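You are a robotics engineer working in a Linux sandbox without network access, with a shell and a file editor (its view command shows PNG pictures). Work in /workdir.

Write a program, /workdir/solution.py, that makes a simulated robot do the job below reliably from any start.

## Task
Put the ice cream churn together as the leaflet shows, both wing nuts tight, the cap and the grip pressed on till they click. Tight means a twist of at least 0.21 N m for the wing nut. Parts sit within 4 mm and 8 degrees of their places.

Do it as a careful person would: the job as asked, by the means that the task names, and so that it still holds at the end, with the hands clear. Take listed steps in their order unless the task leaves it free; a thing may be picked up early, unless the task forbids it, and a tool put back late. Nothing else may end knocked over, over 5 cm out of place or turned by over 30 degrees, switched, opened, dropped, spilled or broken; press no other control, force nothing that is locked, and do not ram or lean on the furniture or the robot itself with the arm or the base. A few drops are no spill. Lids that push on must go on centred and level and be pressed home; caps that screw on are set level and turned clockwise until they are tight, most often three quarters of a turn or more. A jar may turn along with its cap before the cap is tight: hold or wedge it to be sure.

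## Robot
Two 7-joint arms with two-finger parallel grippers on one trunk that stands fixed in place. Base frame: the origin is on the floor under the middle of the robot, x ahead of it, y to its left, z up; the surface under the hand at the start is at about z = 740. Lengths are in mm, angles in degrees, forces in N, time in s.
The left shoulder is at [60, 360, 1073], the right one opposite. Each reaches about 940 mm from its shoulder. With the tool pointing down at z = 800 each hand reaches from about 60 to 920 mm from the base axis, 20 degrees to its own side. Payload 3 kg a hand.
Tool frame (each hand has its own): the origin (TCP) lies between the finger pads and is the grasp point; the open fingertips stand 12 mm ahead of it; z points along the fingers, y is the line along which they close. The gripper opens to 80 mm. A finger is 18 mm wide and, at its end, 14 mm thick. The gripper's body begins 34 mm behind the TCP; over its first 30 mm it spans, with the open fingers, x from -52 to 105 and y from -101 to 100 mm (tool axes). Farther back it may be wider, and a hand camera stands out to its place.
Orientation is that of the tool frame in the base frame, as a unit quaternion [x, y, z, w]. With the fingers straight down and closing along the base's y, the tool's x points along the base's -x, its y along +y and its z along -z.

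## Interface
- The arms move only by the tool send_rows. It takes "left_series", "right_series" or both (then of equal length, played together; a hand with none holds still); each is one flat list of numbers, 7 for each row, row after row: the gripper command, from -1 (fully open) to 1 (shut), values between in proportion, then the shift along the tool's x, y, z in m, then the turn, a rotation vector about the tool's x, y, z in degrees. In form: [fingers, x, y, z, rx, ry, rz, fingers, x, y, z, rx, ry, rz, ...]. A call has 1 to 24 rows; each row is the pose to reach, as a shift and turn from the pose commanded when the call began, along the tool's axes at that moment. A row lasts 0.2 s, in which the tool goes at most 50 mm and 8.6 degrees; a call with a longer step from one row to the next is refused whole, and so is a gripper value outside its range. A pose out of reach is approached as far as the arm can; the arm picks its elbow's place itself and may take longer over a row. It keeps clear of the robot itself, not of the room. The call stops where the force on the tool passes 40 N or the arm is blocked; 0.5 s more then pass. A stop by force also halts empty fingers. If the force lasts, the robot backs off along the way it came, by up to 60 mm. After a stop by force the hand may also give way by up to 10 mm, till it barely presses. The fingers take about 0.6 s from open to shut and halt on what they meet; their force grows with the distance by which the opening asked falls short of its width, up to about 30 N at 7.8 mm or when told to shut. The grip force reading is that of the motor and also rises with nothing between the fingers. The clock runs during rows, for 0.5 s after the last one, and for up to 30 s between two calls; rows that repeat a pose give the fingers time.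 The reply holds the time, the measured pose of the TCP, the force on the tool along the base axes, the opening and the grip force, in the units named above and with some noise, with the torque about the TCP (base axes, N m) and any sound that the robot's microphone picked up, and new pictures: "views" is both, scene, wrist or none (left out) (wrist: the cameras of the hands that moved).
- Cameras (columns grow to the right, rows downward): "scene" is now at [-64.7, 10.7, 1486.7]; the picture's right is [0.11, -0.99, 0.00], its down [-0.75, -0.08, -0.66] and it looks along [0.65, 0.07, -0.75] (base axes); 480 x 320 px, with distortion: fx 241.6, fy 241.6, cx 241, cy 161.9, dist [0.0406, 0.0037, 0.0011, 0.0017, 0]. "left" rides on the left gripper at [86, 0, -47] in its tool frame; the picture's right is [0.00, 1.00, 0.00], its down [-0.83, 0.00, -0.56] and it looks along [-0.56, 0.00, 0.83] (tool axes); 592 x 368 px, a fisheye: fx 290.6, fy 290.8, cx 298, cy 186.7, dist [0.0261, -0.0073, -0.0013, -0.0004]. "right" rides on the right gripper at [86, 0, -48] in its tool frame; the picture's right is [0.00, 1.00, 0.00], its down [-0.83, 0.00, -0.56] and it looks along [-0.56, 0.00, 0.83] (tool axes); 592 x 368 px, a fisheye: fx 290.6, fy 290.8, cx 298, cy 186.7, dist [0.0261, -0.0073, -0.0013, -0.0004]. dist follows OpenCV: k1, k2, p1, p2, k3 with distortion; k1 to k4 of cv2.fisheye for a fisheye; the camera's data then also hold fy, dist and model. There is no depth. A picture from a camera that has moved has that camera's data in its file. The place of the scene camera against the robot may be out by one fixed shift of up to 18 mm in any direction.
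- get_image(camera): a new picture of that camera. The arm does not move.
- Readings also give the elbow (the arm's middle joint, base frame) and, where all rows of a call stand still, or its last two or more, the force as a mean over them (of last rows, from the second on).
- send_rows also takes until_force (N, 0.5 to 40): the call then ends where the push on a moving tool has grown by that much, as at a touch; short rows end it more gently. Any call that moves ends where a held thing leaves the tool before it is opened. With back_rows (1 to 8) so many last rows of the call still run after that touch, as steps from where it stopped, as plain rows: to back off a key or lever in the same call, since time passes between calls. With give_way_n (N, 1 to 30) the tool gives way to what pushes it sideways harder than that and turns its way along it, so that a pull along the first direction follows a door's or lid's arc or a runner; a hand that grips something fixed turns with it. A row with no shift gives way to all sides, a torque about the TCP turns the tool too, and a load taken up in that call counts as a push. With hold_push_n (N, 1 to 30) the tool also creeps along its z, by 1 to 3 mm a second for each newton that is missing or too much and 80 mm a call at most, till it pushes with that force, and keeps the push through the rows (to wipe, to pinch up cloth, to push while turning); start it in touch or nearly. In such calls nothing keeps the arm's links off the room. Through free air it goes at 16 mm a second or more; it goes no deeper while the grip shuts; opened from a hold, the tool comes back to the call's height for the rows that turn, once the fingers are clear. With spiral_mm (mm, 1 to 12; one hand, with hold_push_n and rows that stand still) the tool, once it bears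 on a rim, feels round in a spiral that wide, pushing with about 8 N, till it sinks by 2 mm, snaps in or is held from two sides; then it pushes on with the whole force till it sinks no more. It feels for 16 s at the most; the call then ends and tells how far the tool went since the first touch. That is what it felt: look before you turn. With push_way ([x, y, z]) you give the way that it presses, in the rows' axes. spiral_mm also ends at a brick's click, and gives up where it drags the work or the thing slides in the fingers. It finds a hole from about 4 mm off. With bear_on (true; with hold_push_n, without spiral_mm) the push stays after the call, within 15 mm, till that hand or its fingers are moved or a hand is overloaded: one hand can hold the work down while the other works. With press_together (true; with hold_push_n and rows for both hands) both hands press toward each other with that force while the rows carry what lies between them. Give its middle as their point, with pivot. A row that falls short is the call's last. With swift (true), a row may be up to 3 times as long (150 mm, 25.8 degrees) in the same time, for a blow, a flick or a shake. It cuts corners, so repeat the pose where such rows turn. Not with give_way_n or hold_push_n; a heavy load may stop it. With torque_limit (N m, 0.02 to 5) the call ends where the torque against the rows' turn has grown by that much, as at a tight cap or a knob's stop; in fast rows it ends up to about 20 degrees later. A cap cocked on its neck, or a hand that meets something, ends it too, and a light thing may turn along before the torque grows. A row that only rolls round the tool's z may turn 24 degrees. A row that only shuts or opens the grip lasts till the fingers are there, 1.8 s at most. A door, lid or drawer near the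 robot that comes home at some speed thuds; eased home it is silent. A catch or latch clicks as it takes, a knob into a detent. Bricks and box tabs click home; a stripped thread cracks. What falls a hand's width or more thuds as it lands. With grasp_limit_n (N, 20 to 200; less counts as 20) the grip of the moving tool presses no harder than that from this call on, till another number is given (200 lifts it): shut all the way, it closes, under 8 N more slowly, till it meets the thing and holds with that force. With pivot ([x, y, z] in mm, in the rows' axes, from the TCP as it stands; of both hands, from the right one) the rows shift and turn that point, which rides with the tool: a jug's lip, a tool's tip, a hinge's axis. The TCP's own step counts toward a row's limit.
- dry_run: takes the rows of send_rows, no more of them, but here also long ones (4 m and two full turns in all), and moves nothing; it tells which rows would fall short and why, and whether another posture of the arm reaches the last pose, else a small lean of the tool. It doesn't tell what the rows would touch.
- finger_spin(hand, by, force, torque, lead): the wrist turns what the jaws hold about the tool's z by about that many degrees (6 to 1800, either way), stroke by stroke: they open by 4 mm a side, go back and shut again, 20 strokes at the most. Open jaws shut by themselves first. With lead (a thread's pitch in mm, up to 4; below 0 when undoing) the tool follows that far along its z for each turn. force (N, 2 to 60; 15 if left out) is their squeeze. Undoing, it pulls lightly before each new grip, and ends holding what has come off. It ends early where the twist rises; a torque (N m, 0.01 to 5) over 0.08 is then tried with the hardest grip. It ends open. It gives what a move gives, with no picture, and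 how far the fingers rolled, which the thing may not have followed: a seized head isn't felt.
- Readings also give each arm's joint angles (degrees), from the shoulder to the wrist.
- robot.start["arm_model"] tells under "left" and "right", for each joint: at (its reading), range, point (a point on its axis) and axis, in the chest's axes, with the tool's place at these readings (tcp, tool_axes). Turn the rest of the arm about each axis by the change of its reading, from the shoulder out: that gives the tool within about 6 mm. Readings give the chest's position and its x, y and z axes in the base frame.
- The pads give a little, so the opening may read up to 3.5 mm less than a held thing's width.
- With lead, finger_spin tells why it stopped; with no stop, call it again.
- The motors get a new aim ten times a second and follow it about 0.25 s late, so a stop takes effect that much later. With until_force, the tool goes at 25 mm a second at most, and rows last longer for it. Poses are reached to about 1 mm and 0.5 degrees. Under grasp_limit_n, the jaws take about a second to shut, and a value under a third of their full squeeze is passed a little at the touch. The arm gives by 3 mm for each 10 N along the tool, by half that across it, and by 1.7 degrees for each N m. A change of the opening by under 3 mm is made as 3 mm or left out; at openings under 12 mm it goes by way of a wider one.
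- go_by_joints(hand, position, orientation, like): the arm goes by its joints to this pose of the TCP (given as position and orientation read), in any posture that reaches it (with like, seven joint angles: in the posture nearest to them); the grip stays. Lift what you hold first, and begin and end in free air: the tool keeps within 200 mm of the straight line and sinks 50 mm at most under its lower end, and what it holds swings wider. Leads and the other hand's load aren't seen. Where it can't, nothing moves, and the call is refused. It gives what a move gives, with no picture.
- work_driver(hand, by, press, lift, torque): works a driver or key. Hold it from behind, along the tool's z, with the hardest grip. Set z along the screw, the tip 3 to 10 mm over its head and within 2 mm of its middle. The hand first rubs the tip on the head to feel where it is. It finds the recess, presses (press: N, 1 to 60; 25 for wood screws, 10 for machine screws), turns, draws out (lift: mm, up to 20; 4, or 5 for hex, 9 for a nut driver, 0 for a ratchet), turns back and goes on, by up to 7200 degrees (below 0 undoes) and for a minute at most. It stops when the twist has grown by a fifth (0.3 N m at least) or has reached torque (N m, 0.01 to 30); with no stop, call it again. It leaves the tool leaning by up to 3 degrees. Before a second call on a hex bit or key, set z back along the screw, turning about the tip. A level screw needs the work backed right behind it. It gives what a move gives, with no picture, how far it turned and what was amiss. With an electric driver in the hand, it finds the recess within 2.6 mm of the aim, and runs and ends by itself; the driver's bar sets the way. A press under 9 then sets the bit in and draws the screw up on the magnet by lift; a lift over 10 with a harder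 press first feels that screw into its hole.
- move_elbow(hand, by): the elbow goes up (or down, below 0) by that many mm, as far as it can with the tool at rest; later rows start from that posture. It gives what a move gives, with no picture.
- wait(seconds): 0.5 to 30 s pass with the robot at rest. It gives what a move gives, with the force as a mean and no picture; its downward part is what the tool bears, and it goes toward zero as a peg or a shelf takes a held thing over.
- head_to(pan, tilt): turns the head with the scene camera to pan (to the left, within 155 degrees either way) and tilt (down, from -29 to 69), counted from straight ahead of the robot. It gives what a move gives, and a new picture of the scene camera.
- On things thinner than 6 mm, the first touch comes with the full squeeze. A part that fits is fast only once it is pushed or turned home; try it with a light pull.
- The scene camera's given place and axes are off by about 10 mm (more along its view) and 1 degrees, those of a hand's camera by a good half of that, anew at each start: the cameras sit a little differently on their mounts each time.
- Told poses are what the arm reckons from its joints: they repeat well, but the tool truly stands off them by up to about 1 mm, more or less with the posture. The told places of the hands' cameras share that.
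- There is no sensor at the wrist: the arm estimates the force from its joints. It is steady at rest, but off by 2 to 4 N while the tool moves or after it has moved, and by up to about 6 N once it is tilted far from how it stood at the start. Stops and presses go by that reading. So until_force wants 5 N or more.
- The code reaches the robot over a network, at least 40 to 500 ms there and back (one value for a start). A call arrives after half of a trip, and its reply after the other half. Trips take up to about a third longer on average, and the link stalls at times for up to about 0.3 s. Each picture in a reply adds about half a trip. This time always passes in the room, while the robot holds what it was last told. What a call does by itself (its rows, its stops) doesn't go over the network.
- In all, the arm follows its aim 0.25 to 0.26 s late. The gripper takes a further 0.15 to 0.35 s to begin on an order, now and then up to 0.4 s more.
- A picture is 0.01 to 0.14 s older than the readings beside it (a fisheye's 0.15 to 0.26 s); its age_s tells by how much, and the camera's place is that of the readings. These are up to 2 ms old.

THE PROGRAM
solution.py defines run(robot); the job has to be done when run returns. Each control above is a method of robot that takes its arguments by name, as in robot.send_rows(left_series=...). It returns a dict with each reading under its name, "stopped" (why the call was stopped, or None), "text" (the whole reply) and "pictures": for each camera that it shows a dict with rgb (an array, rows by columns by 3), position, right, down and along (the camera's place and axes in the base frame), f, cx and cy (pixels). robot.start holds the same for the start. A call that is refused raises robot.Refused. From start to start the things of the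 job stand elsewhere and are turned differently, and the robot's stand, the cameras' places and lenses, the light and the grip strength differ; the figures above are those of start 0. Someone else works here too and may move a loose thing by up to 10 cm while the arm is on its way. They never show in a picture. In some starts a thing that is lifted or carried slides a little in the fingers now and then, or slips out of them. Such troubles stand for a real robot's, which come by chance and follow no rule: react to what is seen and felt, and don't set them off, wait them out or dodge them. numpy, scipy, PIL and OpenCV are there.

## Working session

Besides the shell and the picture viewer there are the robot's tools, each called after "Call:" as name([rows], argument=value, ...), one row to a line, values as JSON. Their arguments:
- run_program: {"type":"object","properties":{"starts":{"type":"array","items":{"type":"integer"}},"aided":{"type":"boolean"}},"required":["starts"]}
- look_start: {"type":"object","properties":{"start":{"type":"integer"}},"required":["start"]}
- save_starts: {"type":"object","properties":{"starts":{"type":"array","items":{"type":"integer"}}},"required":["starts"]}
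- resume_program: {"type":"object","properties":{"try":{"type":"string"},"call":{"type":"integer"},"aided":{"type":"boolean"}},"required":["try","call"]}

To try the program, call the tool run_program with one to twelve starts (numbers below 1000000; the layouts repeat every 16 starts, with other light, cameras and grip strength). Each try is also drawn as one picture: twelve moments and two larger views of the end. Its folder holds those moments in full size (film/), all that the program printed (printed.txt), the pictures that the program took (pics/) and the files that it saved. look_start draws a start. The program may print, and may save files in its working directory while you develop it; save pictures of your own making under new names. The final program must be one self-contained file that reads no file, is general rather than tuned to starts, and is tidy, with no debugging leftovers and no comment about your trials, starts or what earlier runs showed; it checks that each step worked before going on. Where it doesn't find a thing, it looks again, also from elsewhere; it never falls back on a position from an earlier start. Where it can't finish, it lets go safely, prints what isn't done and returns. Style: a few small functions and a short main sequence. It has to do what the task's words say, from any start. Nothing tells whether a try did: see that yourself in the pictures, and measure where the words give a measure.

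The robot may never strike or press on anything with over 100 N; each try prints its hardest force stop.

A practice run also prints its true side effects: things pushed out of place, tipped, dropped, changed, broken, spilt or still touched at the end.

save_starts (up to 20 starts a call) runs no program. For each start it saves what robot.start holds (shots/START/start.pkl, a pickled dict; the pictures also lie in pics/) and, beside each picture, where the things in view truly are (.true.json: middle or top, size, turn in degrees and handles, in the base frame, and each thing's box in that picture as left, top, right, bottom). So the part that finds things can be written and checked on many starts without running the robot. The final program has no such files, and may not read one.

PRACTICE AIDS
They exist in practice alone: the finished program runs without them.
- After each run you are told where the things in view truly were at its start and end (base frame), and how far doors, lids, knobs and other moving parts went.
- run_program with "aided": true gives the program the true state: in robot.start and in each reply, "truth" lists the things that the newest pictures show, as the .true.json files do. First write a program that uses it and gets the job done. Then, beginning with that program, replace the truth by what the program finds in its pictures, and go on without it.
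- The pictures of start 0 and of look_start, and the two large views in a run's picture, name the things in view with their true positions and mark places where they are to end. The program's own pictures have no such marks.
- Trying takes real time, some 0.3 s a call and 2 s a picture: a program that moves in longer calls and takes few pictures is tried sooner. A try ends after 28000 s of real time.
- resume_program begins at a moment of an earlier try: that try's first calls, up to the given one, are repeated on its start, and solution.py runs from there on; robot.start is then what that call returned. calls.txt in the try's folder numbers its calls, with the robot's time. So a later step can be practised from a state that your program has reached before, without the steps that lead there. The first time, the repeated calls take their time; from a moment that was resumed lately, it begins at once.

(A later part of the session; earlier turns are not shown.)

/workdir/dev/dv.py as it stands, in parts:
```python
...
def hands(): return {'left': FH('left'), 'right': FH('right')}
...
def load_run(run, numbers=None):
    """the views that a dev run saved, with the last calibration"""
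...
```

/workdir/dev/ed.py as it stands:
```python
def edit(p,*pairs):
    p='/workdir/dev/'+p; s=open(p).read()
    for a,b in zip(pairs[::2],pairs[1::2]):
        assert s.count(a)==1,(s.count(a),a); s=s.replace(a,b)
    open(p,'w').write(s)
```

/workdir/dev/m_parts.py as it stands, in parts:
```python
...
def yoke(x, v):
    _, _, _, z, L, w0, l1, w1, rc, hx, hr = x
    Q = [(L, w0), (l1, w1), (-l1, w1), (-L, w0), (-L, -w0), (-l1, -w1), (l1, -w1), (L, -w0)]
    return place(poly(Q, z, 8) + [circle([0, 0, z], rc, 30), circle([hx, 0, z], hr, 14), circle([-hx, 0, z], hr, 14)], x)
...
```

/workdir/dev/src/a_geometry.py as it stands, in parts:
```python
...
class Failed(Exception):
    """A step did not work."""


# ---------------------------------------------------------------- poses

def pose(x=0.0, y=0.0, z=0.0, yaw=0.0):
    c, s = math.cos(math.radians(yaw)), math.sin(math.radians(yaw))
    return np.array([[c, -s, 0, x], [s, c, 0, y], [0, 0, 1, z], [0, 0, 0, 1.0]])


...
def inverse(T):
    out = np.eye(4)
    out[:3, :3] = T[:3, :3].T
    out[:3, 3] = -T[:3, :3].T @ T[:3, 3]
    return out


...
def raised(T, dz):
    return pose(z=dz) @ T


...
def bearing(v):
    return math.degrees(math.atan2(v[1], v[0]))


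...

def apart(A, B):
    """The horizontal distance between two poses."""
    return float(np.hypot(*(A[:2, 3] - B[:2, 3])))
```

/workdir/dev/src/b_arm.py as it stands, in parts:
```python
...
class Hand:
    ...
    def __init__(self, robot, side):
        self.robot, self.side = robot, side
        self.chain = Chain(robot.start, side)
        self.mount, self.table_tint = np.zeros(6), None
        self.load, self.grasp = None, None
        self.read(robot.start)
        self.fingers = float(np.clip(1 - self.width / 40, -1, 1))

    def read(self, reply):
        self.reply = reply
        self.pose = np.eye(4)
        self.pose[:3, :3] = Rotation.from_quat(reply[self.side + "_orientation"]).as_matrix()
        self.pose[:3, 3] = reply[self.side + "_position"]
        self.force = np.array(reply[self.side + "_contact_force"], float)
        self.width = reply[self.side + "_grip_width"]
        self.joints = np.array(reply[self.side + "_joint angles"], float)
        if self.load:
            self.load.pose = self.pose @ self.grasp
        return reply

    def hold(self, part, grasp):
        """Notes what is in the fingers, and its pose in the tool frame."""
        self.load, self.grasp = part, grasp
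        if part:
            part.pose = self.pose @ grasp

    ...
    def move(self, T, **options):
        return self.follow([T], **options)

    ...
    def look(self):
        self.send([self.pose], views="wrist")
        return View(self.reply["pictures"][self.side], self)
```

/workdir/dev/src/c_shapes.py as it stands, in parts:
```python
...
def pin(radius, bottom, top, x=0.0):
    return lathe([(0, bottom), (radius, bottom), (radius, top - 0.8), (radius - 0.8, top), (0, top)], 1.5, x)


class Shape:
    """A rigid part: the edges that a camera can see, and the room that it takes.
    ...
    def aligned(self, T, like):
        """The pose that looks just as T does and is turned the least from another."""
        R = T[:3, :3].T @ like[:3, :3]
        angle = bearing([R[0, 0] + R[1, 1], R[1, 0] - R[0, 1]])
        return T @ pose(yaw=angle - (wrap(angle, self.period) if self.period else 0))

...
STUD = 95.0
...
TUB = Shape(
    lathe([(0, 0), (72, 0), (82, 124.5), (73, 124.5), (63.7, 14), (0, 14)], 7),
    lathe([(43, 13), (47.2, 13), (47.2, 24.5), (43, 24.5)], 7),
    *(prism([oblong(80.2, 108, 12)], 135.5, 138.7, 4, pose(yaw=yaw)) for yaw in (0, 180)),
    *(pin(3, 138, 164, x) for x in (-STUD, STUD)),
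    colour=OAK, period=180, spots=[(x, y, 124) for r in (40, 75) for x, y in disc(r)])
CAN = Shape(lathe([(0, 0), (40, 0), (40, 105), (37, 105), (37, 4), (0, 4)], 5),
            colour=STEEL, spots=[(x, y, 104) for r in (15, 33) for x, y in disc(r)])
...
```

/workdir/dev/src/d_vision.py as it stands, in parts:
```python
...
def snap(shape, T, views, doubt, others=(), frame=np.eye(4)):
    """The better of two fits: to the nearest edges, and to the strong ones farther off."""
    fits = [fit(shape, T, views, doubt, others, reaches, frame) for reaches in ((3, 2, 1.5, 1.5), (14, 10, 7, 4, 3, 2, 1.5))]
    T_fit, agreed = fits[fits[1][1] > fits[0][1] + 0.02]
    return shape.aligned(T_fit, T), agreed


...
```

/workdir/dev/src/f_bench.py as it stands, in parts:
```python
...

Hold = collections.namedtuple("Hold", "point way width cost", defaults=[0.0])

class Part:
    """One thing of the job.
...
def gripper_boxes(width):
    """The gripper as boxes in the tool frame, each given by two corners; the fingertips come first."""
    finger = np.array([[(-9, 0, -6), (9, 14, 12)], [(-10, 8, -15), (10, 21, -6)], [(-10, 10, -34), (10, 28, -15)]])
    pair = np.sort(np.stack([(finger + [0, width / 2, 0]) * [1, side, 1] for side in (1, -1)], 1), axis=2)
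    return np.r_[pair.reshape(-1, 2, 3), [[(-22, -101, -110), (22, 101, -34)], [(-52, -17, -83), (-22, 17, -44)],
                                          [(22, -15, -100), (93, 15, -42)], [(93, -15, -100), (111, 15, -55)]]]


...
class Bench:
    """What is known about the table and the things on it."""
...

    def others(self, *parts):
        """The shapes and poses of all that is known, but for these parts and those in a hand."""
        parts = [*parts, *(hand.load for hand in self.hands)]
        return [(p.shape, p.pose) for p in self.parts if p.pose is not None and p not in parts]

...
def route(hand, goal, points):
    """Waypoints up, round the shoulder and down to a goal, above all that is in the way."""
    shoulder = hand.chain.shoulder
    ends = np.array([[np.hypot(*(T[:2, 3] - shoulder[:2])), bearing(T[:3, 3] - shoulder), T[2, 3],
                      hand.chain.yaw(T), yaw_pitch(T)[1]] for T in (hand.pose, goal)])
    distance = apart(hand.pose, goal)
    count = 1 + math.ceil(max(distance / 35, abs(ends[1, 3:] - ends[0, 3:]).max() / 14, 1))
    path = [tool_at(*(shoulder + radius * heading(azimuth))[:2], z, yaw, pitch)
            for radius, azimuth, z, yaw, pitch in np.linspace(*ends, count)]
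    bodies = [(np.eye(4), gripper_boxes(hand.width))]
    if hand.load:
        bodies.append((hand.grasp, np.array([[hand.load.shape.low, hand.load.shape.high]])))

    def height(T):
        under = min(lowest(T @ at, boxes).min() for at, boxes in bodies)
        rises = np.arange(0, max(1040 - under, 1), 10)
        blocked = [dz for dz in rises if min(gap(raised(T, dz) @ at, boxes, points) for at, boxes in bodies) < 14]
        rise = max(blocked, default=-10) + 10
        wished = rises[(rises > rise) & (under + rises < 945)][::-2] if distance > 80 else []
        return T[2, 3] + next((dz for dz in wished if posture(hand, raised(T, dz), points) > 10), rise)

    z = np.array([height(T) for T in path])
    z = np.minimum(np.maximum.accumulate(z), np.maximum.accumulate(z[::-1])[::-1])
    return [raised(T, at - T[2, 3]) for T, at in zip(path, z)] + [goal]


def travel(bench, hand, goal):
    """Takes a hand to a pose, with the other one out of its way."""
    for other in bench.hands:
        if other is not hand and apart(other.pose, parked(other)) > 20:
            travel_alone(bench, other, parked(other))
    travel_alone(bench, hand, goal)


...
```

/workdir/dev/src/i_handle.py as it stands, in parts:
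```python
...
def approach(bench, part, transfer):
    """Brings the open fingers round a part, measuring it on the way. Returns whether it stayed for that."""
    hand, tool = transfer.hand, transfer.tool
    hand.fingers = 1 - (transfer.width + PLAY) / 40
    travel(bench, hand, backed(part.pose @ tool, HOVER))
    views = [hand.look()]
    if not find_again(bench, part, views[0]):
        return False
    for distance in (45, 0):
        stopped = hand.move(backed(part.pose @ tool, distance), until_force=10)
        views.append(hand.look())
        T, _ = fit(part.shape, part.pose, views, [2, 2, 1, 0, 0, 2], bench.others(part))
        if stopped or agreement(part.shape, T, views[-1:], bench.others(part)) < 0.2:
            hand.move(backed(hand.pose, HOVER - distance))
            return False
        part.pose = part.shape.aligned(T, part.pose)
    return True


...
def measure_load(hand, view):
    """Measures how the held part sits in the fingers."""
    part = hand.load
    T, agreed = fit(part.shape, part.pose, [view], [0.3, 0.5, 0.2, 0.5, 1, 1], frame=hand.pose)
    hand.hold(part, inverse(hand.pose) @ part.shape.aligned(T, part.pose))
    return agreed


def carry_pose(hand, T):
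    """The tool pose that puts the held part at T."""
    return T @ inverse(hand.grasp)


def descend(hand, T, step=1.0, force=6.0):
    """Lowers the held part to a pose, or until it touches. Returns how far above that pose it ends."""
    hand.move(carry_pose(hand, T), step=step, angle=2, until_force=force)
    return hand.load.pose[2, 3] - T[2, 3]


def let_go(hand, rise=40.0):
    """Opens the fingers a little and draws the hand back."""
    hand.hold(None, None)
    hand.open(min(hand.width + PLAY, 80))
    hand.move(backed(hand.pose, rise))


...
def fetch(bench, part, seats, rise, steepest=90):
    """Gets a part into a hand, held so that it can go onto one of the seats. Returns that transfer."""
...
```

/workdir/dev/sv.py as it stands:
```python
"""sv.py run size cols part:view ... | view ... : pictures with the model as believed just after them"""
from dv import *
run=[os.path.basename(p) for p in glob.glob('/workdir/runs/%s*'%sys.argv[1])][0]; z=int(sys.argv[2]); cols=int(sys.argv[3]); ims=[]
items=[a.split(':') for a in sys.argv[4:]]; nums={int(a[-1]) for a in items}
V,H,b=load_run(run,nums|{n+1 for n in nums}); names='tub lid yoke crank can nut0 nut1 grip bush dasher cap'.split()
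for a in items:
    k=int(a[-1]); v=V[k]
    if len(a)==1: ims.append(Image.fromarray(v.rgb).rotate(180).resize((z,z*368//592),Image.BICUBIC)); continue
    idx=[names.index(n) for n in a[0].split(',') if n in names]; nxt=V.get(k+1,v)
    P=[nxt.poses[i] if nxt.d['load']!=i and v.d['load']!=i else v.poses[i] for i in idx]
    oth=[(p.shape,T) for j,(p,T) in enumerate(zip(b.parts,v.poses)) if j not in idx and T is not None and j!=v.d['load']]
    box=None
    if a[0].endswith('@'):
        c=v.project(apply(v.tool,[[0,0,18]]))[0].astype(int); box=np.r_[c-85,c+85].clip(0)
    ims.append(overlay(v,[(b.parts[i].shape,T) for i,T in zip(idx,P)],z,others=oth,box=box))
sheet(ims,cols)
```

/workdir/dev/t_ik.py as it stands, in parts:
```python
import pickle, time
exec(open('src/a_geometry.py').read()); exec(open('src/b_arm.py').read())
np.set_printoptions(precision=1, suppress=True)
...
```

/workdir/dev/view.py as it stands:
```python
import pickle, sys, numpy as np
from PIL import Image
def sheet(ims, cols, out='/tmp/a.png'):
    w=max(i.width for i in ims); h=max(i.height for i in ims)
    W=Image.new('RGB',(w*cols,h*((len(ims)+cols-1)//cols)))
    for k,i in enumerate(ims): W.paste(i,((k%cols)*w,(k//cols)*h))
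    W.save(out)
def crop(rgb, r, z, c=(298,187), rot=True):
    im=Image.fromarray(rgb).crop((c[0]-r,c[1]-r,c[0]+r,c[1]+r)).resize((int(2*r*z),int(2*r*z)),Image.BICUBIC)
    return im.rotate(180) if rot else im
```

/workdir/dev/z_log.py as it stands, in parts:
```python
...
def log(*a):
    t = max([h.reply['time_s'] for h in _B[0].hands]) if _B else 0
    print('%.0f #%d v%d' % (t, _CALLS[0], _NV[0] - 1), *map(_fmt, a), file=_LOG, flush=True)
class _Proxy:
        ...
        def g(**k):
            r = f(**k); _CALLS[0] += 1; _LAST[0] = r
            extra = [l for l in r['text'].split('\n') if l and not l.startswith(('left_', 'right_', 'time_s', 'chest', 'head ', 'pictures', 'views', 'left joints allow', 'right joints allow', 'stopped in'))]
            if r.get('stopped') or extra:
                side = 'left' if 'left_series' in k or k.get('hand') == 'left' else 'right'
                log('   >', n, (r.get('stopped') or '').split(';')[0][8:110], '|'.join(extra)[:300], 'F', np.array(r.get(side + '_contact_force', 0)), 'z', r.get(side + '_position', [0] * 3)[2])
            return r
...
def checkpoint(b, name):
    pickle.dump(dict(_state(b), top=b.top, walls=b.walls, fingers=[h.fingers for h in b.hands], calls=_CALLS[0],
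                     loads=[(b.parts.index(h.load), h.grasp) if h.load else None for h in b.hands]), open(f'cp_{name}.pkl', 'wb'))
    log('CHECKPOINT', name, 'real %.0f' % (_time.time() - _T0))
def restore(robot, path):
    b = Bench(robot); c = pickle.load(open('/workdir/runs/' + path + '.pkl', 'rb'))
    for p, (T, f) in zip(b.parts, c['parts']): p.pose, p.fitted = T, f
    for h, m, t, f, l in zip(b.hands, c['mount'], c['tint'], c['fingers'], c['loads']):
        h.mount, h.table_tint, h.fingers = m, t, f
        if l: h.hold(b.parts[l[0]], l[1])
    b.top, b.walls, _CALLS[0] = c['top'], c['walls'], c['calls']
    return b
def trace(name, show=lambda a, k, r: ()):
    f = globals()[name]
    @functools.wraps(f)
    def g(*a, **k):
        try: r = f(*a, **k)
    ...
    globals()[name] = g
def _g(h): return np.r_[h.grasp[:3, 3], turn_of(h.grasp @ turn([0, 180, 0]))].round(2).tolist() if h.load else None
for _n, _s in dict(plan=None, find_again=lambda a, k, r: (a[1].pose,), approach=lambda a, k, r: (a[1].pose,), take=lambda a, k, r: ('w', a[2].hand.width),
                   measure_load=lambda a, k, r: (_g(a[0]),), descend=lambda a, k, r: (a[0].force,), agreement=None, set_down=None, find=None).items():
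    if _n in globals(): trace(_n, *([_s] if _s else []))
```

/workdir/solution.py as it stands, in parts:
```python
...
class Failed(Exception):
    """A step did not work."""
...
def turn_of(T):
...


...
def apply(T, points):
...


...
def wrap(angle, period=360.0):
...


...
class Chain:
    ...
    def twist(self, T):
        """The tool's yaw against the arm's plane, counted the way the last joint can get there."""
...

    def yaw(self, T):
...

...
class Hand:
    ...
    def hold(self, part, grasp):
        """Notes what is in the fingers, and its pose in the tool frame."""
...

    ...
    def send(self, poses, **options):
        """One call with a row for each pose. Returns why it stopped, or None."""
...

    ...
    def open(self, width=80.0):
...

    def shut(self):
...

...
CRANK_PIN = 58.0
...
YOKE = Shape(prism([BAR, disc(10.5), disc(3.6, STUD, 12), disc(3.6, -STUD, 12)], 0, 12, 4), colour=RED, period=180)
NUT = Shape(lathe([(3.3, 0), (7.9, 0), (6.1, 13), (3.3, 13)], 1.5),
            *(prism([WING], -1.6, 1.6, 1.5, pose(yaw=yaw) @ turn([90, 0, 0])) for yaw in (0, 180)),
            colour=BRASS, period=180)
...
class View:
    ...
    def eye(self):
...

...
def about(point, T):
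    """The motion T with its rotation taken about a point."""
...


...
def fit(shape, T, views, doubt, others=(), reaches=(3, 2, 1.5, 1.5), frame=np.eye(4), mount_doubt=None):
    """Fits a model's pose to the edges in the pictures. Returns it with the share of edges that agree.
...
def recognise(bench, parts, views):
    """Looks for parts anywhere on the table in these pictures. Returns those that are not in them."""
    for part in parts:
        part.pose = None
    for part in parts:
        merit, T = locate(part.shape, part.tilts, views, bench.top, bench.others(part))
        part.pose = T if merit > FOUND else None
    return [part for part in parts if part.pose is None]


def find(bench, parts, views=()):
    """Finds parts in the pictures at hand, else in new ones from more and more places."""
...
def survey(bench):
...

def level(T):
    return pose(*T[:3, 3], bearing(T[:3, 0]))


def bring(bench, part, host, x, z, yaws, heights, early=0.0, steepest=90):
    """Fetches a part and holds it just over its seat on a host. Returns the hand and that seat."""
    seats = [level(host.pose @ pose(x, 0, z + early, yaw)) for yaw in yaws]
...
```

```bash
cd /workdir/dev; python3 - <<'EOF'
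from ed import edit
edit('src/a_geometry.py','''    """A step did not work."""
''','''    """A step did not work."""


class Dropped(Failed):
    """A part left the fingers."""
''','''def apart(A, B):''','''def level(T):
    """A pose set upright."""
    return pose(*T[:3, 3], bearing(T[:3, 0]))


def apart(A, B):''')
edit('src/b_arm.py','''        if self.load:
            self.load.pose = self.pose @ self.grasp
        return reply
''','''        self.torque = np.array(reply[self.side + "_torque"], float)
        if self.load and ("left the tool" in (reply["stopped"] or "") or self.width < self.held_width - 6):
            part, self.load = self.load, None
            part.pose = None
            raise Dropped(f"the {part.name} slipped out of the fingers")
        if self.load:
            self.load.pose = self.pose @ self.grasp
        return reply
''','''        self.load, self.grasp = part, grasp
''','''        self.load, self.grasp, self.held_width = part, grasp, self.width
''','self.load, self.grasp = None, None','self.load, self.grasp, self.held_width = None, None, 0.0')
edit('src/f_bench.py','''    def others(self, *parts):''','''    def move_churn(self, T):
        """Notes a new pose for the tub, and so for all that is fitted to it."""
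        motion = T @ inverse(self.tub.pose)
        for part in self.parts:
            if part.fitted or part is self.tub:
                part.pose = motion @ part.pose

    def others(self, *parts):''')
edit('src/c_shapes.py','''CAN = Shape(''','''STUD_END = Shape(pin(3, 0, 13))
CAN = Shape(''')
edit('src/i_handle.py','''        T, _ = fit(part.shape, part.pose, views, [2, 2, 1, 0, 0, 2], bench.others(part))
''','''        T, _ = snap(part.shape, part.pose, views, [2, 2, 0.7, 0, 0, 2], bench.others(part))
''','''        part.pose = part.shape.aligned(T, part.pose)
    return True''','''        part.pose = T
    return True''')
EOF
cat > src/j_job.py <<'EOF'


# ---------------------------------------------------------------- assembling

ANY_YAW = range(0, 360, 30)


def measure_churn(bench, views):
    """Measures the tub as this hand sees it from here."""
    T, agreed = snap(TUB, bench.tub.pose, views, [2, 2, 1, 0, 0, 1], bench.others(bench.tub))
    bench.move_churn(T)
    return agreed


def sight(bench, hand, host, seat, heights):
    """Lowers the held part by stages over its seat on a host, and measures the host on the way."""
    views, on_tub = [], inverse(bench.tub.pose) @ host.pose
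    for height in heights:
        T = carry_pose(hand, raised(level(host.pose @ seat), height))
        if views:
            hand.move(T, until_force=10)
        else:
            travel(bench, hand, T)
        views.append(hand.look())
        if len(views) == 1:
            measure_load(hand, views[0])
        agreed = measure_churn(bench, views)
        if host is not bench.tub:
            host.pose, agreed = snap(host.shape, bench.tub.pose @ on_tub, views, [0.7, 0.7, 0.1, 0, 0, 2], bench.others(host))
    return agreed


def bring(bench, part, host, x, z, yaws, heights, early=0.0, steepest=90):
    """Fetches a part and holds it just over its seat on a host. Returns the hand and that seat."""
    seats = [level(host.pose @ pose(x, 0, z + early, yaw)) for yaw in yaws]
    transfer = fetch(bench, part, seats, heights[0], steepest)
    seat = pose(x, 0, z, bearing(transfer.goal[:3, 0]) - bearing(host.pose[:3, 0]))
    sight(bench, transfer.hand, host, seat, heights)
    return transfer.hand, level(host.pose @ seat)
EOF
cat > e9.py <<'EOF'
trace('sight', lambda a, k, r: (a[2].pose,)); trace('measure_churn', lambda a, k, r: (a[0].tub.pose,))
def lower(hand, seat, entry, end=-1.5):
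    if entry > 14:
        if descend(hand, raised(seat, entry - 6)) > 2: return False
        descend(hand, raised(seat, max(end, 0) + 4), 3)
    return descend(hand, raised(seat, end))
def run(robot):
    b = restore(robot, '012_start7/cp_lid')
    for p, z in ((b.can, 14), (b.dasher, 18), (b.lid, 113)): p.fitted = True; p.pose = pose(*b.tub.pose[:2, 3], b.tub.pose[2, 3] + z, bearing(p.pose[:3, 0]))
    try:
        for k in range(3):
            try: h, seat = bring(b, b.yoke, b.tub, 0, 139, (0, 180), (100, 55, 29)); break
            except Dropped as e: log(e); find(b, [b.yoke])
        lower(h, seat, 25); let_go(h, 90); h.look(); b.yoke.fitted = True; checkpoint(b, 'yoke')
        stud = Part('stud', STUD_END); stud.pose = b.tub.pose @ pose(STUD, 0, 151)
        h, seat = bring(b, b.nuts[0], stud, 0, 0, ANY_YAW, (70, 38, 17), steepest=5); checkpoint(b, 'over')
        descend(h, seat, 0.5); h.look(); checkpoint(b, 'on')
    except Failed as e: print(e)
EOF
cat src/*.py z_log.py e9.py > ../solution.py
```

```text
(no output)
```

Call:
resume_program(try="012_start7", call=96)

```text
start 7: the program ran to its end; ended at 484 s after 103 calls; force stops 0; side effects: churn nut is still touched; picture: runs/013_start7/film.png
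truly, at the start (base frame, mm): churn tub middle [560.0, 122.0, 822.0], turned -177.0 degrees; cream can middle [700.0, 349.0, 792.0], turned 118.0 degrees; churn dasher middle [705.0, 480.0, 824.0], turned 21.0 degrees; can lid middle [355.0, 263.0, 752.0], turned -59.0 degrees; churn yoke middle [612.0, -139.0, 746.0], turned 173.0 degrees; bearing bush middle [444.0, 504.0, 750.0], turned -44.0 degrees; churn crank middle [369.0, 109.0, 759.0], turned -45.0 degrees; wing nut middle [771.0, -240.0, 746.0], turned 78.0 degrees; wing nut middle [657.0, -246.0, 746.0], turned -44.0 degrees; shaft cap middle [760.0, -72.0, 748.0], turned -19.0 degrees; crank grip middle [531.0, -19.0, 752.0], turned 3.0 degrees; rock salt packet middle [950.0, -320.0, 825.0], turned -99.0 degrees; leaflet middle [914.0, 69.0, 873.0], turned -94.0 degrees
truly, at the end (base frame, mm): churn tub middle [560.0, 122.0, 822.0], turned -177.0 degrees; cream can middle [561.0, 121.0, 806.0], turned 124.0 degrees; churn dasher middle [560.0, 121.0, 842.0], turned -87.0 degrees; can lid middle [561.0, 122.0, 865.0], turned -83.0 degrees; churn yoke middle [560.0, 122.0, 886.0], turned -177.0 degrees; bearing bush middle [444.0, 504.0, 750.0], turned -44.0 degrees; churn crank middle [369.0, 109.0, 759.0], turned -45.0 degrees; wing nut middle [771.0, -240.0, 746.0], turned 78.0 degrees; wing nut middle [466.0, 116.0, 912.0], turned -146.0 degrees; shaft cap middle [760.0, -72.0, 748.0], turned -19.0 degrees; crank grip middle [531.0, -19.0, 752.0], turned 3.0 degrees
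```

```bash
cd /workdir; cat runs/013*/log.txt | cut -c1-200
```

```text
240 #96 v-1 plan yoke -> Tr(left yp[3. 0.] w44 goal<559.6 122.4 879.5 y-177.0 l0.0>)
259 #101 v0 find_again yoke -> True <612.7 -138.7 738.5 y172.4 l0.0>
263 #103 v1 agreement -> 0.84
267 #105 v2 agreement -> 0.65
267 #105 v2 approach yoke -> True <611.7 -138.6 740.0 y172.4 l0.0>
272 #108 v3 measure_load left -> 0.66 [-0.0, 0.32, 16.26, -0.34, -0.52, 179.91]
272 #108 v3 take yoke -> True w 43.60
272 #109 v3    > send_rows in row 6 (left hand): the held thing left the tool heard: thud F [ 0.3 -0.2  0.5] z 961.20
274 #109 v3 sight FAILED the yoke slipped out of the fingers
274 #109 v3 the yoke slipped out of the fingers
282 #113 v5 find -> None
282 #113 v5 plan yoke -> Tr(left yp[3. 0.] w44 goal<559.6 122.4 879.5 y-177.0 l0.0>)
289 #115 v6 find_again yoke -> True <615.8 -130.6 739.1 y167.6 l0.0>
293 #117 v7 agreement -> 0.84
297 #119 v8 agreement -> 0.71
297 #119 v8 approach yoke -> True <615.2 -130.5 740.0 y167.7 l0.0>
300 #121 v8    > send_rows in row 3 (left hand): the held thing left the tool  F [ 0.4  0.4 -1.7] z 771.30
301 #121 v8 take FAILED the yoke slipped out of the fingers
301 #121 v8 the yoke slipped out of the fingers
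310 #125 v10 find -> None
310 #125 v10 plan yoke -> Tr(left yp[3. 0.] w44 goal<559.6 122.4 879.5 y-177.0 l0.0>)
317 #127 v11 find_again yoke -> True <615.7 -130.3 739.0 y167.4 l0.0>
321 #129 v12 agreement -> 0.84
325 #131 v13 agreement -> 0.73
325 #131 v13 approach yoke -> True <615.3 -130.3 739.9 y167.5 l0.0>
330 #134 v14 measure_load left -> 0.78 [-0.48, 0.47, 16.73, -0.66, -0.23, -179.93]
330 #134 v14 take yoke -> True w 43.60
335 #136 v15 measure_load left -> 0.63 [-0.69, 0.31, 16.7, -1.0, 0.15, -179.88]
335 #136 v15 measure_churn -> 0.89 <559.9 122.7 739.8 y-176.9 l0.0>
339 #138 v16 measure_churn -> 0.89 <559.8 122.7 740.0 y-176.9 l0.0>
343 #140 v17 measure_churn -> 0.87 <559.8 122.8 740.2 y-177.0 l0.0>
343 #140 v17 sight left tub -> 0.87 <559.8 122.8 740.2 y-177.0 l0.0>
346 #141 v17 descend left -> -0.09 [0.6 1.  0.5]
348 #142 v17 descend left -> 0.11 [ 0.2  0.7 -0.7]
348 #143 v17    > send_rows in row 6 (left hand): the force on the tool changed by as much as was asked  F [0.2 0.7 0.1] z 896.60
350 #143 v17 descend left -> 2.21 [0.2 0.7 0.1]
354 #146 v18 CHECKPOINT yoke real 310
354 #146 v18 plan wing nut -> None
354 #146 v18 plan wing nut -> None
354 #146 v18 plan wing nut -> None
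354 #146 v18 plan wing nut -> None
354 #146 v18 plan wing nut -> None
354 #146 v18 plan wing nut -> None
354 #146 v18 plan wing nut -> None
354 #146 v18 plan wing nut -> None
354 #146 v18 plan wing nut -> None
354 #146 v18 plan wing nut -> None
354 #146 v18 plan wing nut -> Tr(right yp[ 14. -20.] w33 goal<535.1 -240.0 748.2 y-76.1 l100.0>)
366 #149 v19 find_again wing nut -> True <664.5 -239.7 746.8 y-44.7 l100.0>
371 #151 v20 agreement -> 0.73
375 #153 v21 agreement -> 0.65
375 #153 v21 approach wing nut -> True <664.5 -240.1 748.5 y-44.9 l100.0>
379 #156 v22 measure_load right -> 0.72 [-19.33, -1.03, 1.61, -90.54, -90.81, 52.72]
379 #156 v22 take wing nut -> True w 31.70
385 #158 v23 measure_load right -> 0.84 [-19.58, -1.24, 1.72, -90.64, -90.29, 52.57]
392 #160 v23 descend right -> 1.06 [-1.6 -0.8  3.1]
394 #162 v23 set_down right -> None
394 #162 v23 plan wing nut -> None
394 #162 v23 plan wing nut -> None
394 #162 v23 plan wing nut -> None
394 #162 v23 plan wing nut -> None
394 #162 v23 plan wing nut -> None
394 #162 v23 plan wing nut -> Tr(left yp[-150.  -50.] w33 goal<430.9 -199.1 742.7 y120.0 l20.0>)
411 #166 v24 find_again wing nut -> True <532.8 -237.8 747.9 y-75.0 l100.0>
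415 #168 v25 agreement -> 0.72
419 #170 v26 agreement -> 0.71
419 #170 v26 approach wing nut -> True <533.4 -238.1 747.9 y-75.9 l100.0>
424 #173 v27 measure_load left -> 0.79 [-7.98, 0.13, 13.03, -53.62, -53.54, 78.01]
424 #173 v27 take wing nut -> True w 31.70
437 #177 v28 measure_load left -> 0.76 [-8.29, -0.29, 12.9, -53.11, -53.6, 78.14]
443 #179 v28 descend left -> 1.28 [ 1.  -1.2  5. ]
446 #181 v28 set_down left -> None
446 #181 v28 plan wing nut -> Tr(left yp[-57.   0.] w33 goal<464.9 117.7 891.2 y-147.0 l0.0>)
450 #183 v29 find_again wing nut -> True <430.5 -199.6 739.8 y119.8 l0.0>
455 #185 v30 agreement -> 0.72
459 #187 v31 agreement -> 0.62
459 #187 v31 approach wing nut -> True <430.6 -199.2 740.9 y119.9 l0.0>
463 #190 v32 measure_load left -> 0.65 [0.08, -0.38, 20.3, -0.73, -0.94, 89.73]
463 #190 v32 take wing nut -> True w 31.70
472 #193 v33 measure_load left -> 0.53 [1.04, 0.25, 20.98, -0.87, -0.88, 89.63]
472 #193 v33 measure_churn -> 0.71 <560.1 122.2 740.2 y-176.8 l0.0>
476 #195 v34 measure_churn -> 0.69 <560.1 122.1 740.5 y-176.8 l0.0>
479 #197 v35 measure_churn -> 0.63 <560.2 122.0 740.6 y-176.7 l0.0>
479 #197 v35 sight left stud -> 0.75 <464.8 117.3 891.6 y-176.7 l0.0>
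479 #197 v35 CHECKPOINT over real 432
479 #198 v35    > send_rows in row 13 (left hand): the force on the tool changed by as much as was asked  F [-0.5  1.3  1.7] z 924.80
483 #198 v35 descend left -> 12.20 [-0.5  1.3  1.7]
484 #199 v36 CHECKPOINT on real 438
```

```bash
cd /workdir/dev; python3 sv.py 013 480 3 nut0,@:31 nut0,@:32 nut0,@:33 nut0,@:35 nut0,@:36 yoke,tub:17
```

```text
(no output)
```

View /tmp/a.png

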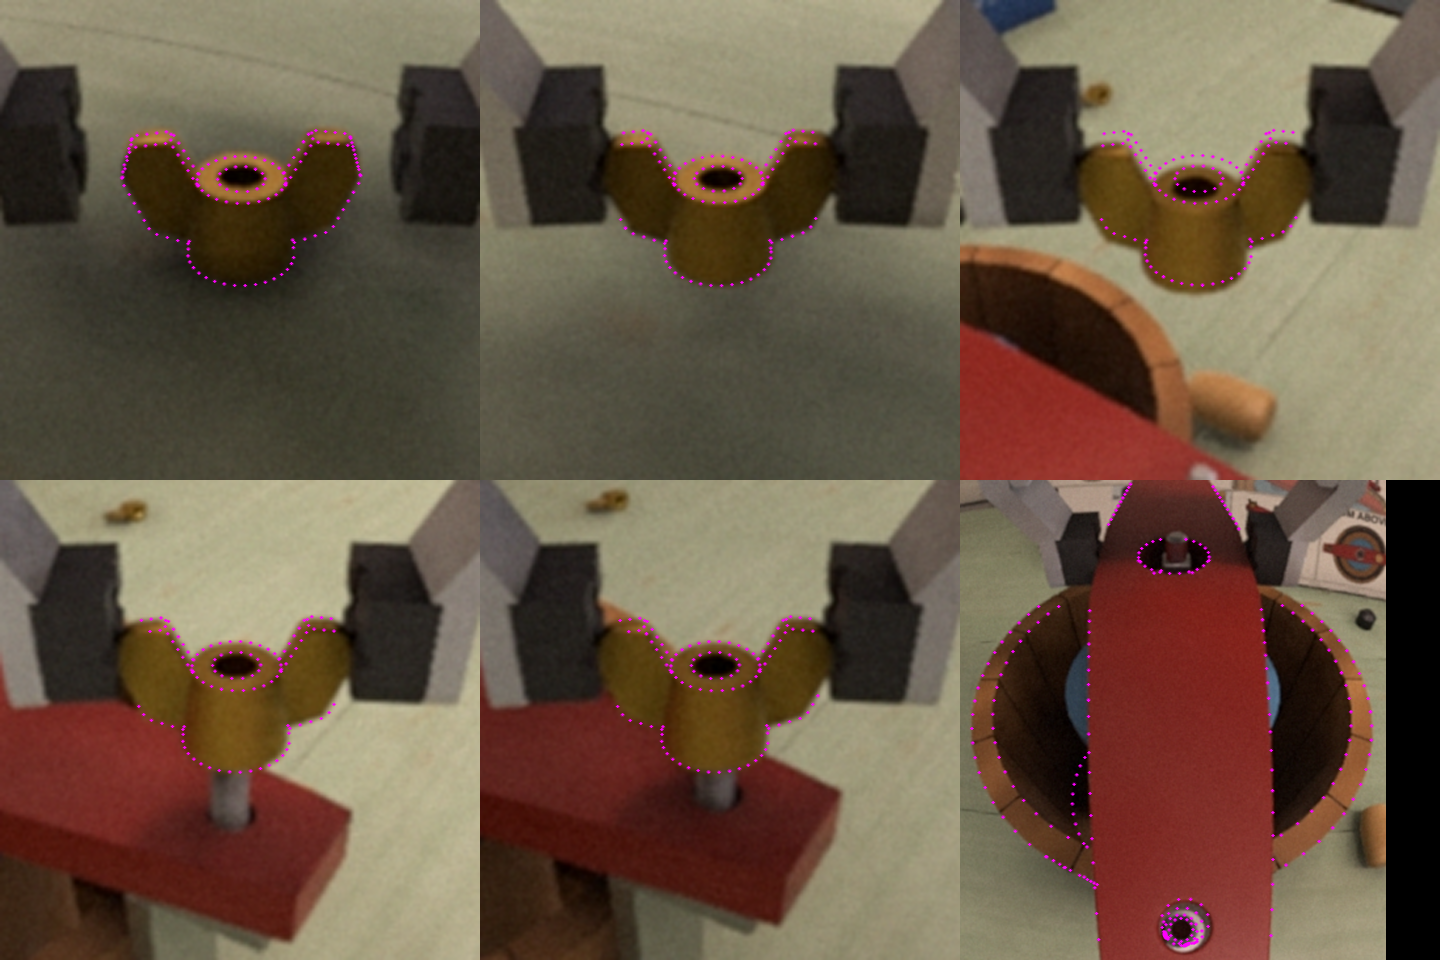

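```bash
cd /workdir/dev; cat > t_x.py <<'EOF'
from dv import *
V,H,b=load_run('013_start7',range(14,37))
G=inverse(V[32].tool)@V[32].poses[5]
for k in (32,33,34,35,36):
    v=V[k]; T,a=snap(NUT,v.tool@G,[v],[3,0.5,3,1,8,2],frame=v.tool); g=inverse(v.tool)@T
    print(k,'%.2f'%a,g[:3,3],turn_of(g@inverse(G)), apply(g,[0,0,15]))
G=inverse(V[14].tool)@V[14].poses[2]
for k in (14,15,16,17):
    v=V[k]; T,a=snap(YOKE,v.tool@G,[v],[3,0.5,3,1,8,2],frame=v.tool); g=inverse(v.tool)@T
    print(k,'%.2f'%a,g[:3,3],turn_of(g@inverse(G)))
EOF
python3 t_x.py
cat > e10.py <<'EOF'
def run(robot):
    b = restore(robot, '013_start7/cp_on'); h = b.hands[0]; nut = h.load
    log(h.pose, h.chain.twist(h.pose), h.joints)
    def spin(by, **k):
        n = math.ceil(abs(by) / 20); c = nut.pose[:3, 3]
        return h.send([about(c, pose(yaw=-by * (i + 1) / n)) @ h.pose for i in range(n)], **k)
    spin(h.chain.twist(h.pose) + 135, hold_push_n=5, torque_limit=0.2); log('first', h.pose, h.force, h.torque * 100); h.look()
    for i in range(3):
        G = h.grasp; P = nut.pose; h.hold(None, None); h.open(46); spin(-180); h.look(); h.shut(); h.hold(nut, inverse(h.pose) @ P); log('regrip', h.pose, h.width, h.force)
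        spin(180, hold_push_n=5, torque_limit=0.2); log('stroke', h.pose, h.force, h.torque * 100)
    h.look(); checkpoint(b, 'turned')
EOF
cat src/*.py z_log.py e10.py > ../solution.py
```

```text
32 0.68 [-0.81 -0.32 20.87] [ 0.01 -1.55 -0.3 ] [-0.41 -0.32  5.87]
33 0.76 [-0.94  0.24 22.78] [-0.27 -0.85 -0.28] [-0.71  0.17  7.79]
34 0.70 [-0.83  0.28 22.9 ] [-0.25 -0.6  -0.84] [-0.67  0.21  7.9 ]
35 0.75 [-0.73  0.53 22.38] [-0.11 -0.77 -0.75] [-0.53  0.5   7.38]
36 0.63 [-0.63  0.28 22.39] [-0.07 -0.08 -0.9 ] [-0.61  0.26  7.39]
14 0.77 [-0.66  0.42 16.82] [0.13 0.54 0.07]
15 0.59 [-0.36  0.31 16.71] [-0.11  0.52  0.14]
16 0.63 [-0.47  0.44 16.66] [0.32 0.76 0.11]
17 0.60 [-0.37  0.23 16.49] [0.74 0.66 0.09]
```

Call:
resume_program(try="013_start7", call=199)

```text
start 7: the program ran to its end; ended at 519 s after 18 calls; force stops 0; side effects: churn dasher on the floor; churn lid on the floor; picture: runs/014_start7/film.png
truly, at the start (base frame, mm): churn tub middle [560.0, 122.0, 822.0], turned -177.0 degrees; cream can middle [700.0, 349.0, 792.0], turned 118.0 degrees; churn dasher middle [705.0, 480.0, 824.0], turned 21.0 degrees; can lid middle [355.0, 263.0, 752.0], turned -59.0 degrees; churn yoke middle [612.0, -139.0, 746.0], turned 173.0 degrees; bearing bush middle [444.0, 504.0, 750.0], turned -44.0 degrees; churn crank middle [369.0, 109.0, 759.0], turned -45.0 degrees; wing nut middle [771.0, -240.0, 746.0], turned 78.0 degrees; wing nut middle [657.0, -246.0, 746.0], turned -44.0 degrees; shaft cap middle [760.0, -72.0, 748.0], turned -19.0 degrees; crank grip middle [531.0, -19.0, 752.0], turned 3.0 degrees; rock salt packet middle [950.0, -320.0, 825.0], turned -99.0 degrees; leaflet middle [914.0, 69.0, 873.0],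 turned -94.0 degrees
truly, at the end (base frame, mm): churn tub middle [560.0, 122.0, 822.0], turned -177.0 degrees; cream can middle [561.0, 122.0, 806.0], turned 123.0 degrees; churn yoke middle [466.0, 545.0, 746.0], turned -164.0 degrees; bearing bush middle [435.0, 459.0, 753.0], turned -5.0 degrees; churn crank middle [369.0, 109.0, 759.0], turned -45.0 degrees; wing nut middle [771.0, -240.0, 746.0], turned 78.0 degrees; wing nut middle [525.0, -241.0, 746.0], turned -76.0 degrees; shaft cap middle [760.0, -72.0, 748.0], turned -19.0 degrees; crank grip middle [531.0, -19.0, 752.0], turned 3.0 degrees
```

```bash
cd /workdir; cat runs/014*/log.txt | cut -c1-250; cd dev; python3 sv.py 014 400 3 0 1 2 3 4
```

```text
484 #199 v-1 <373.9 325.2 1052.8 y132.2 l178.2> -41.47 [-10.9 -43.1  17.1 158.5  11.1  64.8 -51. ]
486 #200 v-1 first <371.5 326.2 1048.1 y38.7 l178.2> [0.5 0.8 1.8] [-29.  -3. -12.]
495 #205 v1 regrip <374.8 327.7 1048.5 y-140.8 l178.3> 0.00 [0.5 0.4 1. ]
498 #206 v1 stroke <371.8 326.0 1039.6 y38.8 l178.4> [0.7 0.7 0.4] [-27. -10.  -6.]
505 #210 v2 regrip <375.0 327.6 1039.5 y-141.0 l178.5> 0.00 [0.6 0.1 0.7]
508 #211 v2 stroke <372.3 325.0 1030.5 y38.8 l178.6> [0.3 0.2 0.6] [-23. -13.  -6.]
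514 #215 v3 regrip <374.7 327.1 1029.9 y-141.0 l178.7> 0.00 [-0.4  0.3  0.9]
518 #216 v3 stroke <372.8 324.3 1021.0 y38.7 l179.0> [1.2 1.3 1.8] [-26.  10.   2.]
518 #217 v4 CHECKPOINT turned real 205
```

```bash
cd /workdir/runs; paste 013_start7/calls.txt 014_start7/calls.txt | awk '{d=$2-$6; if (d<0) d=-d; if (NR>90 && d>0.05 && n++<8) print}'; sed -n '95,98p;108,110p;120,122p' 014_start7/calls.txt | tr '\n' ';'; ls 014_start7/film
```

```text
109 274.5 s send_rows	109 276.2 s send_rows
110 277.2 s send_rows	110 278.9 s send_rows
111 278.3 s send_rows	111 279.9 s send_rows
112 281.2 s send_rows	112 282.9 s send_rows
113 282.2 s send_rows	113 283.9 s send_rows
114 288.1 s send_rows	114 289.7 s send_rows
115 289.0 s send_rows	115 290.7 s send_rows
118 296.2 s send_rows	118 294.9 s send_rows
95 239.3 s send_rows;96 240.3 s send_rows;97 246.0 s send_rows;98 248.6 s send_rows;108 271.7 s send_rows;109 276.2 s send_rows;110 278.9 s send_rows;120 298.1 s send_rows;121 299.5 s send_rows;122 303.7 s send_rows;00_239s.png
01_255s.png
02_284s.png
03_300s.png
04_316s.png
05_351s.png
06_372s.png
07_413s.png
08_435s.png
09_459s.png
10_509s.png
11_519s.png
```

View /workdir/runs/014_start7/film.png

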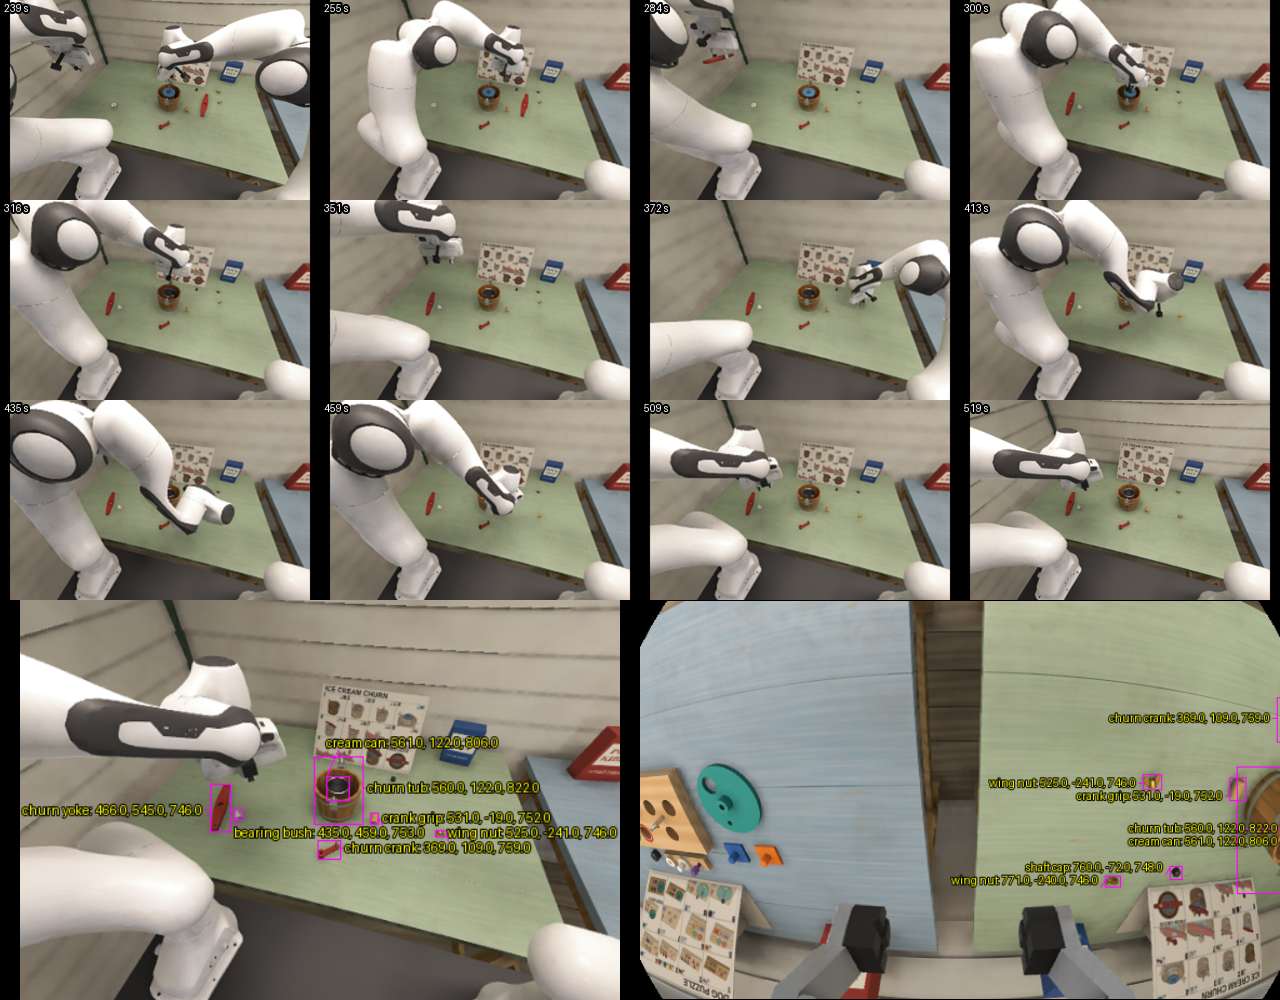

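```bash
cd /workdir/dev; python3 - <<'EOF'
from ed import edit
edit('src/f_bench.py','''    bodies = [(np.eye(4), gripper_boxes(hand.width))]
''','''    bodies = [(np.eye(4), gripper_boxes(max(hand.width, 40 - 40 * hand.fingers))), (pose(z=-200), WRIST)]
''','''        wished = rises[(rises > rise) & (under + rises < 945)][::-2] if distance > 80 else []
''','''        wished = rises[(rises > rise) & (under + rises < (810 if hand.load else 945))][::-2] if distance > 80 else []
''','''Hold = collections''','''WRIST = np.array([[(-52, -52, -85), (52, 52, 90)]])

Hold = collections''')
edit('src/i_handle.py','''    T, agreed = fit(part.shape, part.pose, [view], [0.3, 0.5, 0.2, 0.5, 1, 1], frame=hand.pose)
    hand.hold(part, inverse(hand.pose) @ part.shape.aligned(T, part.pose))
''','''    firm = fit(part.shape, part.pose, [view], [0.1, 0.5, 0.1, 0.3, 0.3, 1], frame=hand.pose)
    slid = snap(part.shape, part.pose, [view], [3, 0.5, 3, 1, 6, 2], frame=hand.pose)
    T, agreed = slid if slid[1] > firm[1] + 0.06 else firm
    hand.hold(part, inverse(hand.pose) @ part.shape.aligned(T, part.pose))
''')
edit('z_log.py','calls=_CALLS[0],','calls=_CALLS[0], at=[h.pose for h in b.hands],',
"    b.top, b.walls, _CALLS[0]","    assert all(np.linalg.norm(h.pose - T) < 1.5 for h, T in zip(b.hands, c['at'])), 'replay diverged'\n    b.top, b.walls, _CALLS[0]",
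"dict(plan=None, ","dict(plan_staging=None, ",", agreement=None","")
EOF
cat >> src/j_job.py <<'EOF'


def down(hand):
    """Straight down, in the tool's axes."""
    return (-hand.pose[2, :3]).tolist()


def slide_on(hand, seat, rest=0.0):
    """Lowers the held part to within rest of its seat, feeling for the way in where it meets a rim."""
    for _ in range(3):
        if descend(hand, raised(seat, -1.5), 1.3) < rest + 2.5:
            return
        hand.send([hand.pose] * 2, hold_push_n=8, spiral_mm=3, push_way=down(hand))
        seat = pose(*(hand.load.pose - seat)[:2, 3]) @ seat
    raise Failed(f"the {hand.load.name} did not go on")


def heard_click(hand):
    return any("heard" in line and "click" in line for line in hand.reply["text"].splitlines())
EOF
cat > e11.py <<'EOF'
trace('sight', lambda a, k, r: (a[2].pose,)); trace('slide_on'); trace('fetch')
def spin(h, c, by, per=20, dz=0, **k):
    n = math.ceil(abs(by) / per)
    return h.send([raised(about(c, pose(yaw=-by * (i + 1) / n)) @ h.pose, dz * (i + 1) / n) for i in range(n)], **k)
def see(b, h, part, seat):
    v = h.look(); T, a = snap(part.shape, seat, [v], [0.5, 0.5, 4, 1.5, 1.5, 5], b.others(part)); log('SEEN', part, a, T, 'off', (T - seat)[:3, 3]); return T
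def done(b, h, part, seat):
    let_go(h, 70); see(b, h, part, seat); part.pose = seat; part.fitted = True; checkpoint(b, part.name.split()[-1] + str(b.parts.index(part)))
def retry(b, part, *a, **k):
    for _ in range(4):
        try: return bring(b, part, *a, **k)
        except Dropped as e: log(e); find(b, [part])
def screw(b, h, nut, seat):
    c = seat[:3, 3]; sign = h.chain.sign
    spin(h, c, 90 + sign * (h.chain.twist(h.pose) + 45), hold_push_n=5, torque_limit=0.25); log('first', nut.pose, h.force, h.torque * 100)
    for i in range(40):
        G = h.grasp; P = nut.pose; h.hold(None, None); h.open(46); spin(h, c, -180, 22.5)
        if i < 4 or i % 4 == 0: P = see(b, h, nut, pose(*c[:2], P[2, 3], bearing(P[:3, 0])))
        else: P = pose(*c[:2], P[2, 3], bearing(P[:3, 0]))
        h.move(P @ pose(yaw=180) @ inverse(G)); h.shut(); h.hold(nut, G); t0 = h.torque[2]; y0 = h.chain.yaw(h.pose)
        s = spin(h, c, 180, 15, hold_push_n=5, torque_limit=0.2); log('stroke', i, 'z', nut.pose[2, 3] - c[2], 'turned', y0 - h.chain.yaw(h.pose), 'w', h.width, h.force, t0, h.torque[2])
        if s: break
    for i in range(8):
        spin(h, c, 4, 2); log(' more', y0 - h.chain.yaw(h.pose), h.torque[2], h.width)
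        if abs(h.torque[2] - t0) > 0.4: break
    h.look()
def press(b, h, seat):
    log('touch', descend(h, raised(seat, -1.5), 1.0))
    for f in (12, 20, 30):
        h.send([h.pose] * 8, hold_push_n=f, push_way=down(h)); log('press', f, h.load.pose[2, 3] - seat[2, 3], h.force, heard_click(h))
        if heard_click(h): break
def run(robot):
    b = Bench(robot); survey(b); checkpoint(b, 'survey')
    try:
        h, seat = retry(b, b.can, b.tub, 0, 14, ANY_YAW, (170, 90, 16)); slide_on(h, seat); done(b, h, b.can, seat)
        h, seat = retry(b, b.dasher, b.can, 0, 4, bearing(b.tub.pose[:3, 0]) - bearing(b.can.pose[:3, 0]) + np.arange(0, 360, 90), (160, 130, 105)); slide_on(h, seat); done(b, h, b.dasher, seat)
        h, seat = retry(b, b.lid, b.dasher, 0, 95, ANY_YAW, (130, 100, 77), 10); slide_on(h, seat, 13); done(b, h, b.lid, seat)
        h, seat = retry(b, b.yoke, b.tub, 0, 140, (0, 180), (100, 55, 29)); slide_on(h, seat); done(b, h, b.yoke, seat)
        for nut, x in zip(b.nuts, (STUD, -STUD)):
            stud = Part('stud', STUD_END); stud.pose = b.tub.pose @ pose(x, 0, 151.5)
            h, seat = retry(b, nut, stud, 0, 0, ANY_YAW, (70, 38, 17), steepest=5); descend(h, seat, 0.6); checkpoint(b, 'on%d' % x)
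            screw(b, h, nut, seat); done(b, h, nut, pose(*seat[:3, 3], bearing(nut.pose[:3, 0])))
        h, seat = retry(b, b.bush, b.dasher, 0, 122, ANY_YAW, (100, 72, 50)); slide_on(h, seat); done(b, h, b.bush, seat)
        h, seat = retry(b, b.crank, b.dasher, 0, 142, [round(wrap(bearing(b.tub.pose[:3, 0]) - bearing(b.dasher.pose[:3, 0])) / 90) * 90], (80, 52, 30)); slide_on(h, seat); done(b, h, b.crank, seat)
        h, seat = retry(b, b.cap, b.dasher, 0, 160, ANY_YAW, (65, 35, 12)); press(b, h, seat); done(b, h, b.cap, seat)
        h, seat = retry(b, b.grip, b.crank, CRANK_PIN, 8, ANY_YAW, (85, 56, 34)); press(b, h, seat); done(b, h, b.grip, seat)
    except Failed as e: print(e)
EOF
cat src/*.py z_log.py e11.py > ../solution.py
```

```text
(no output)
```

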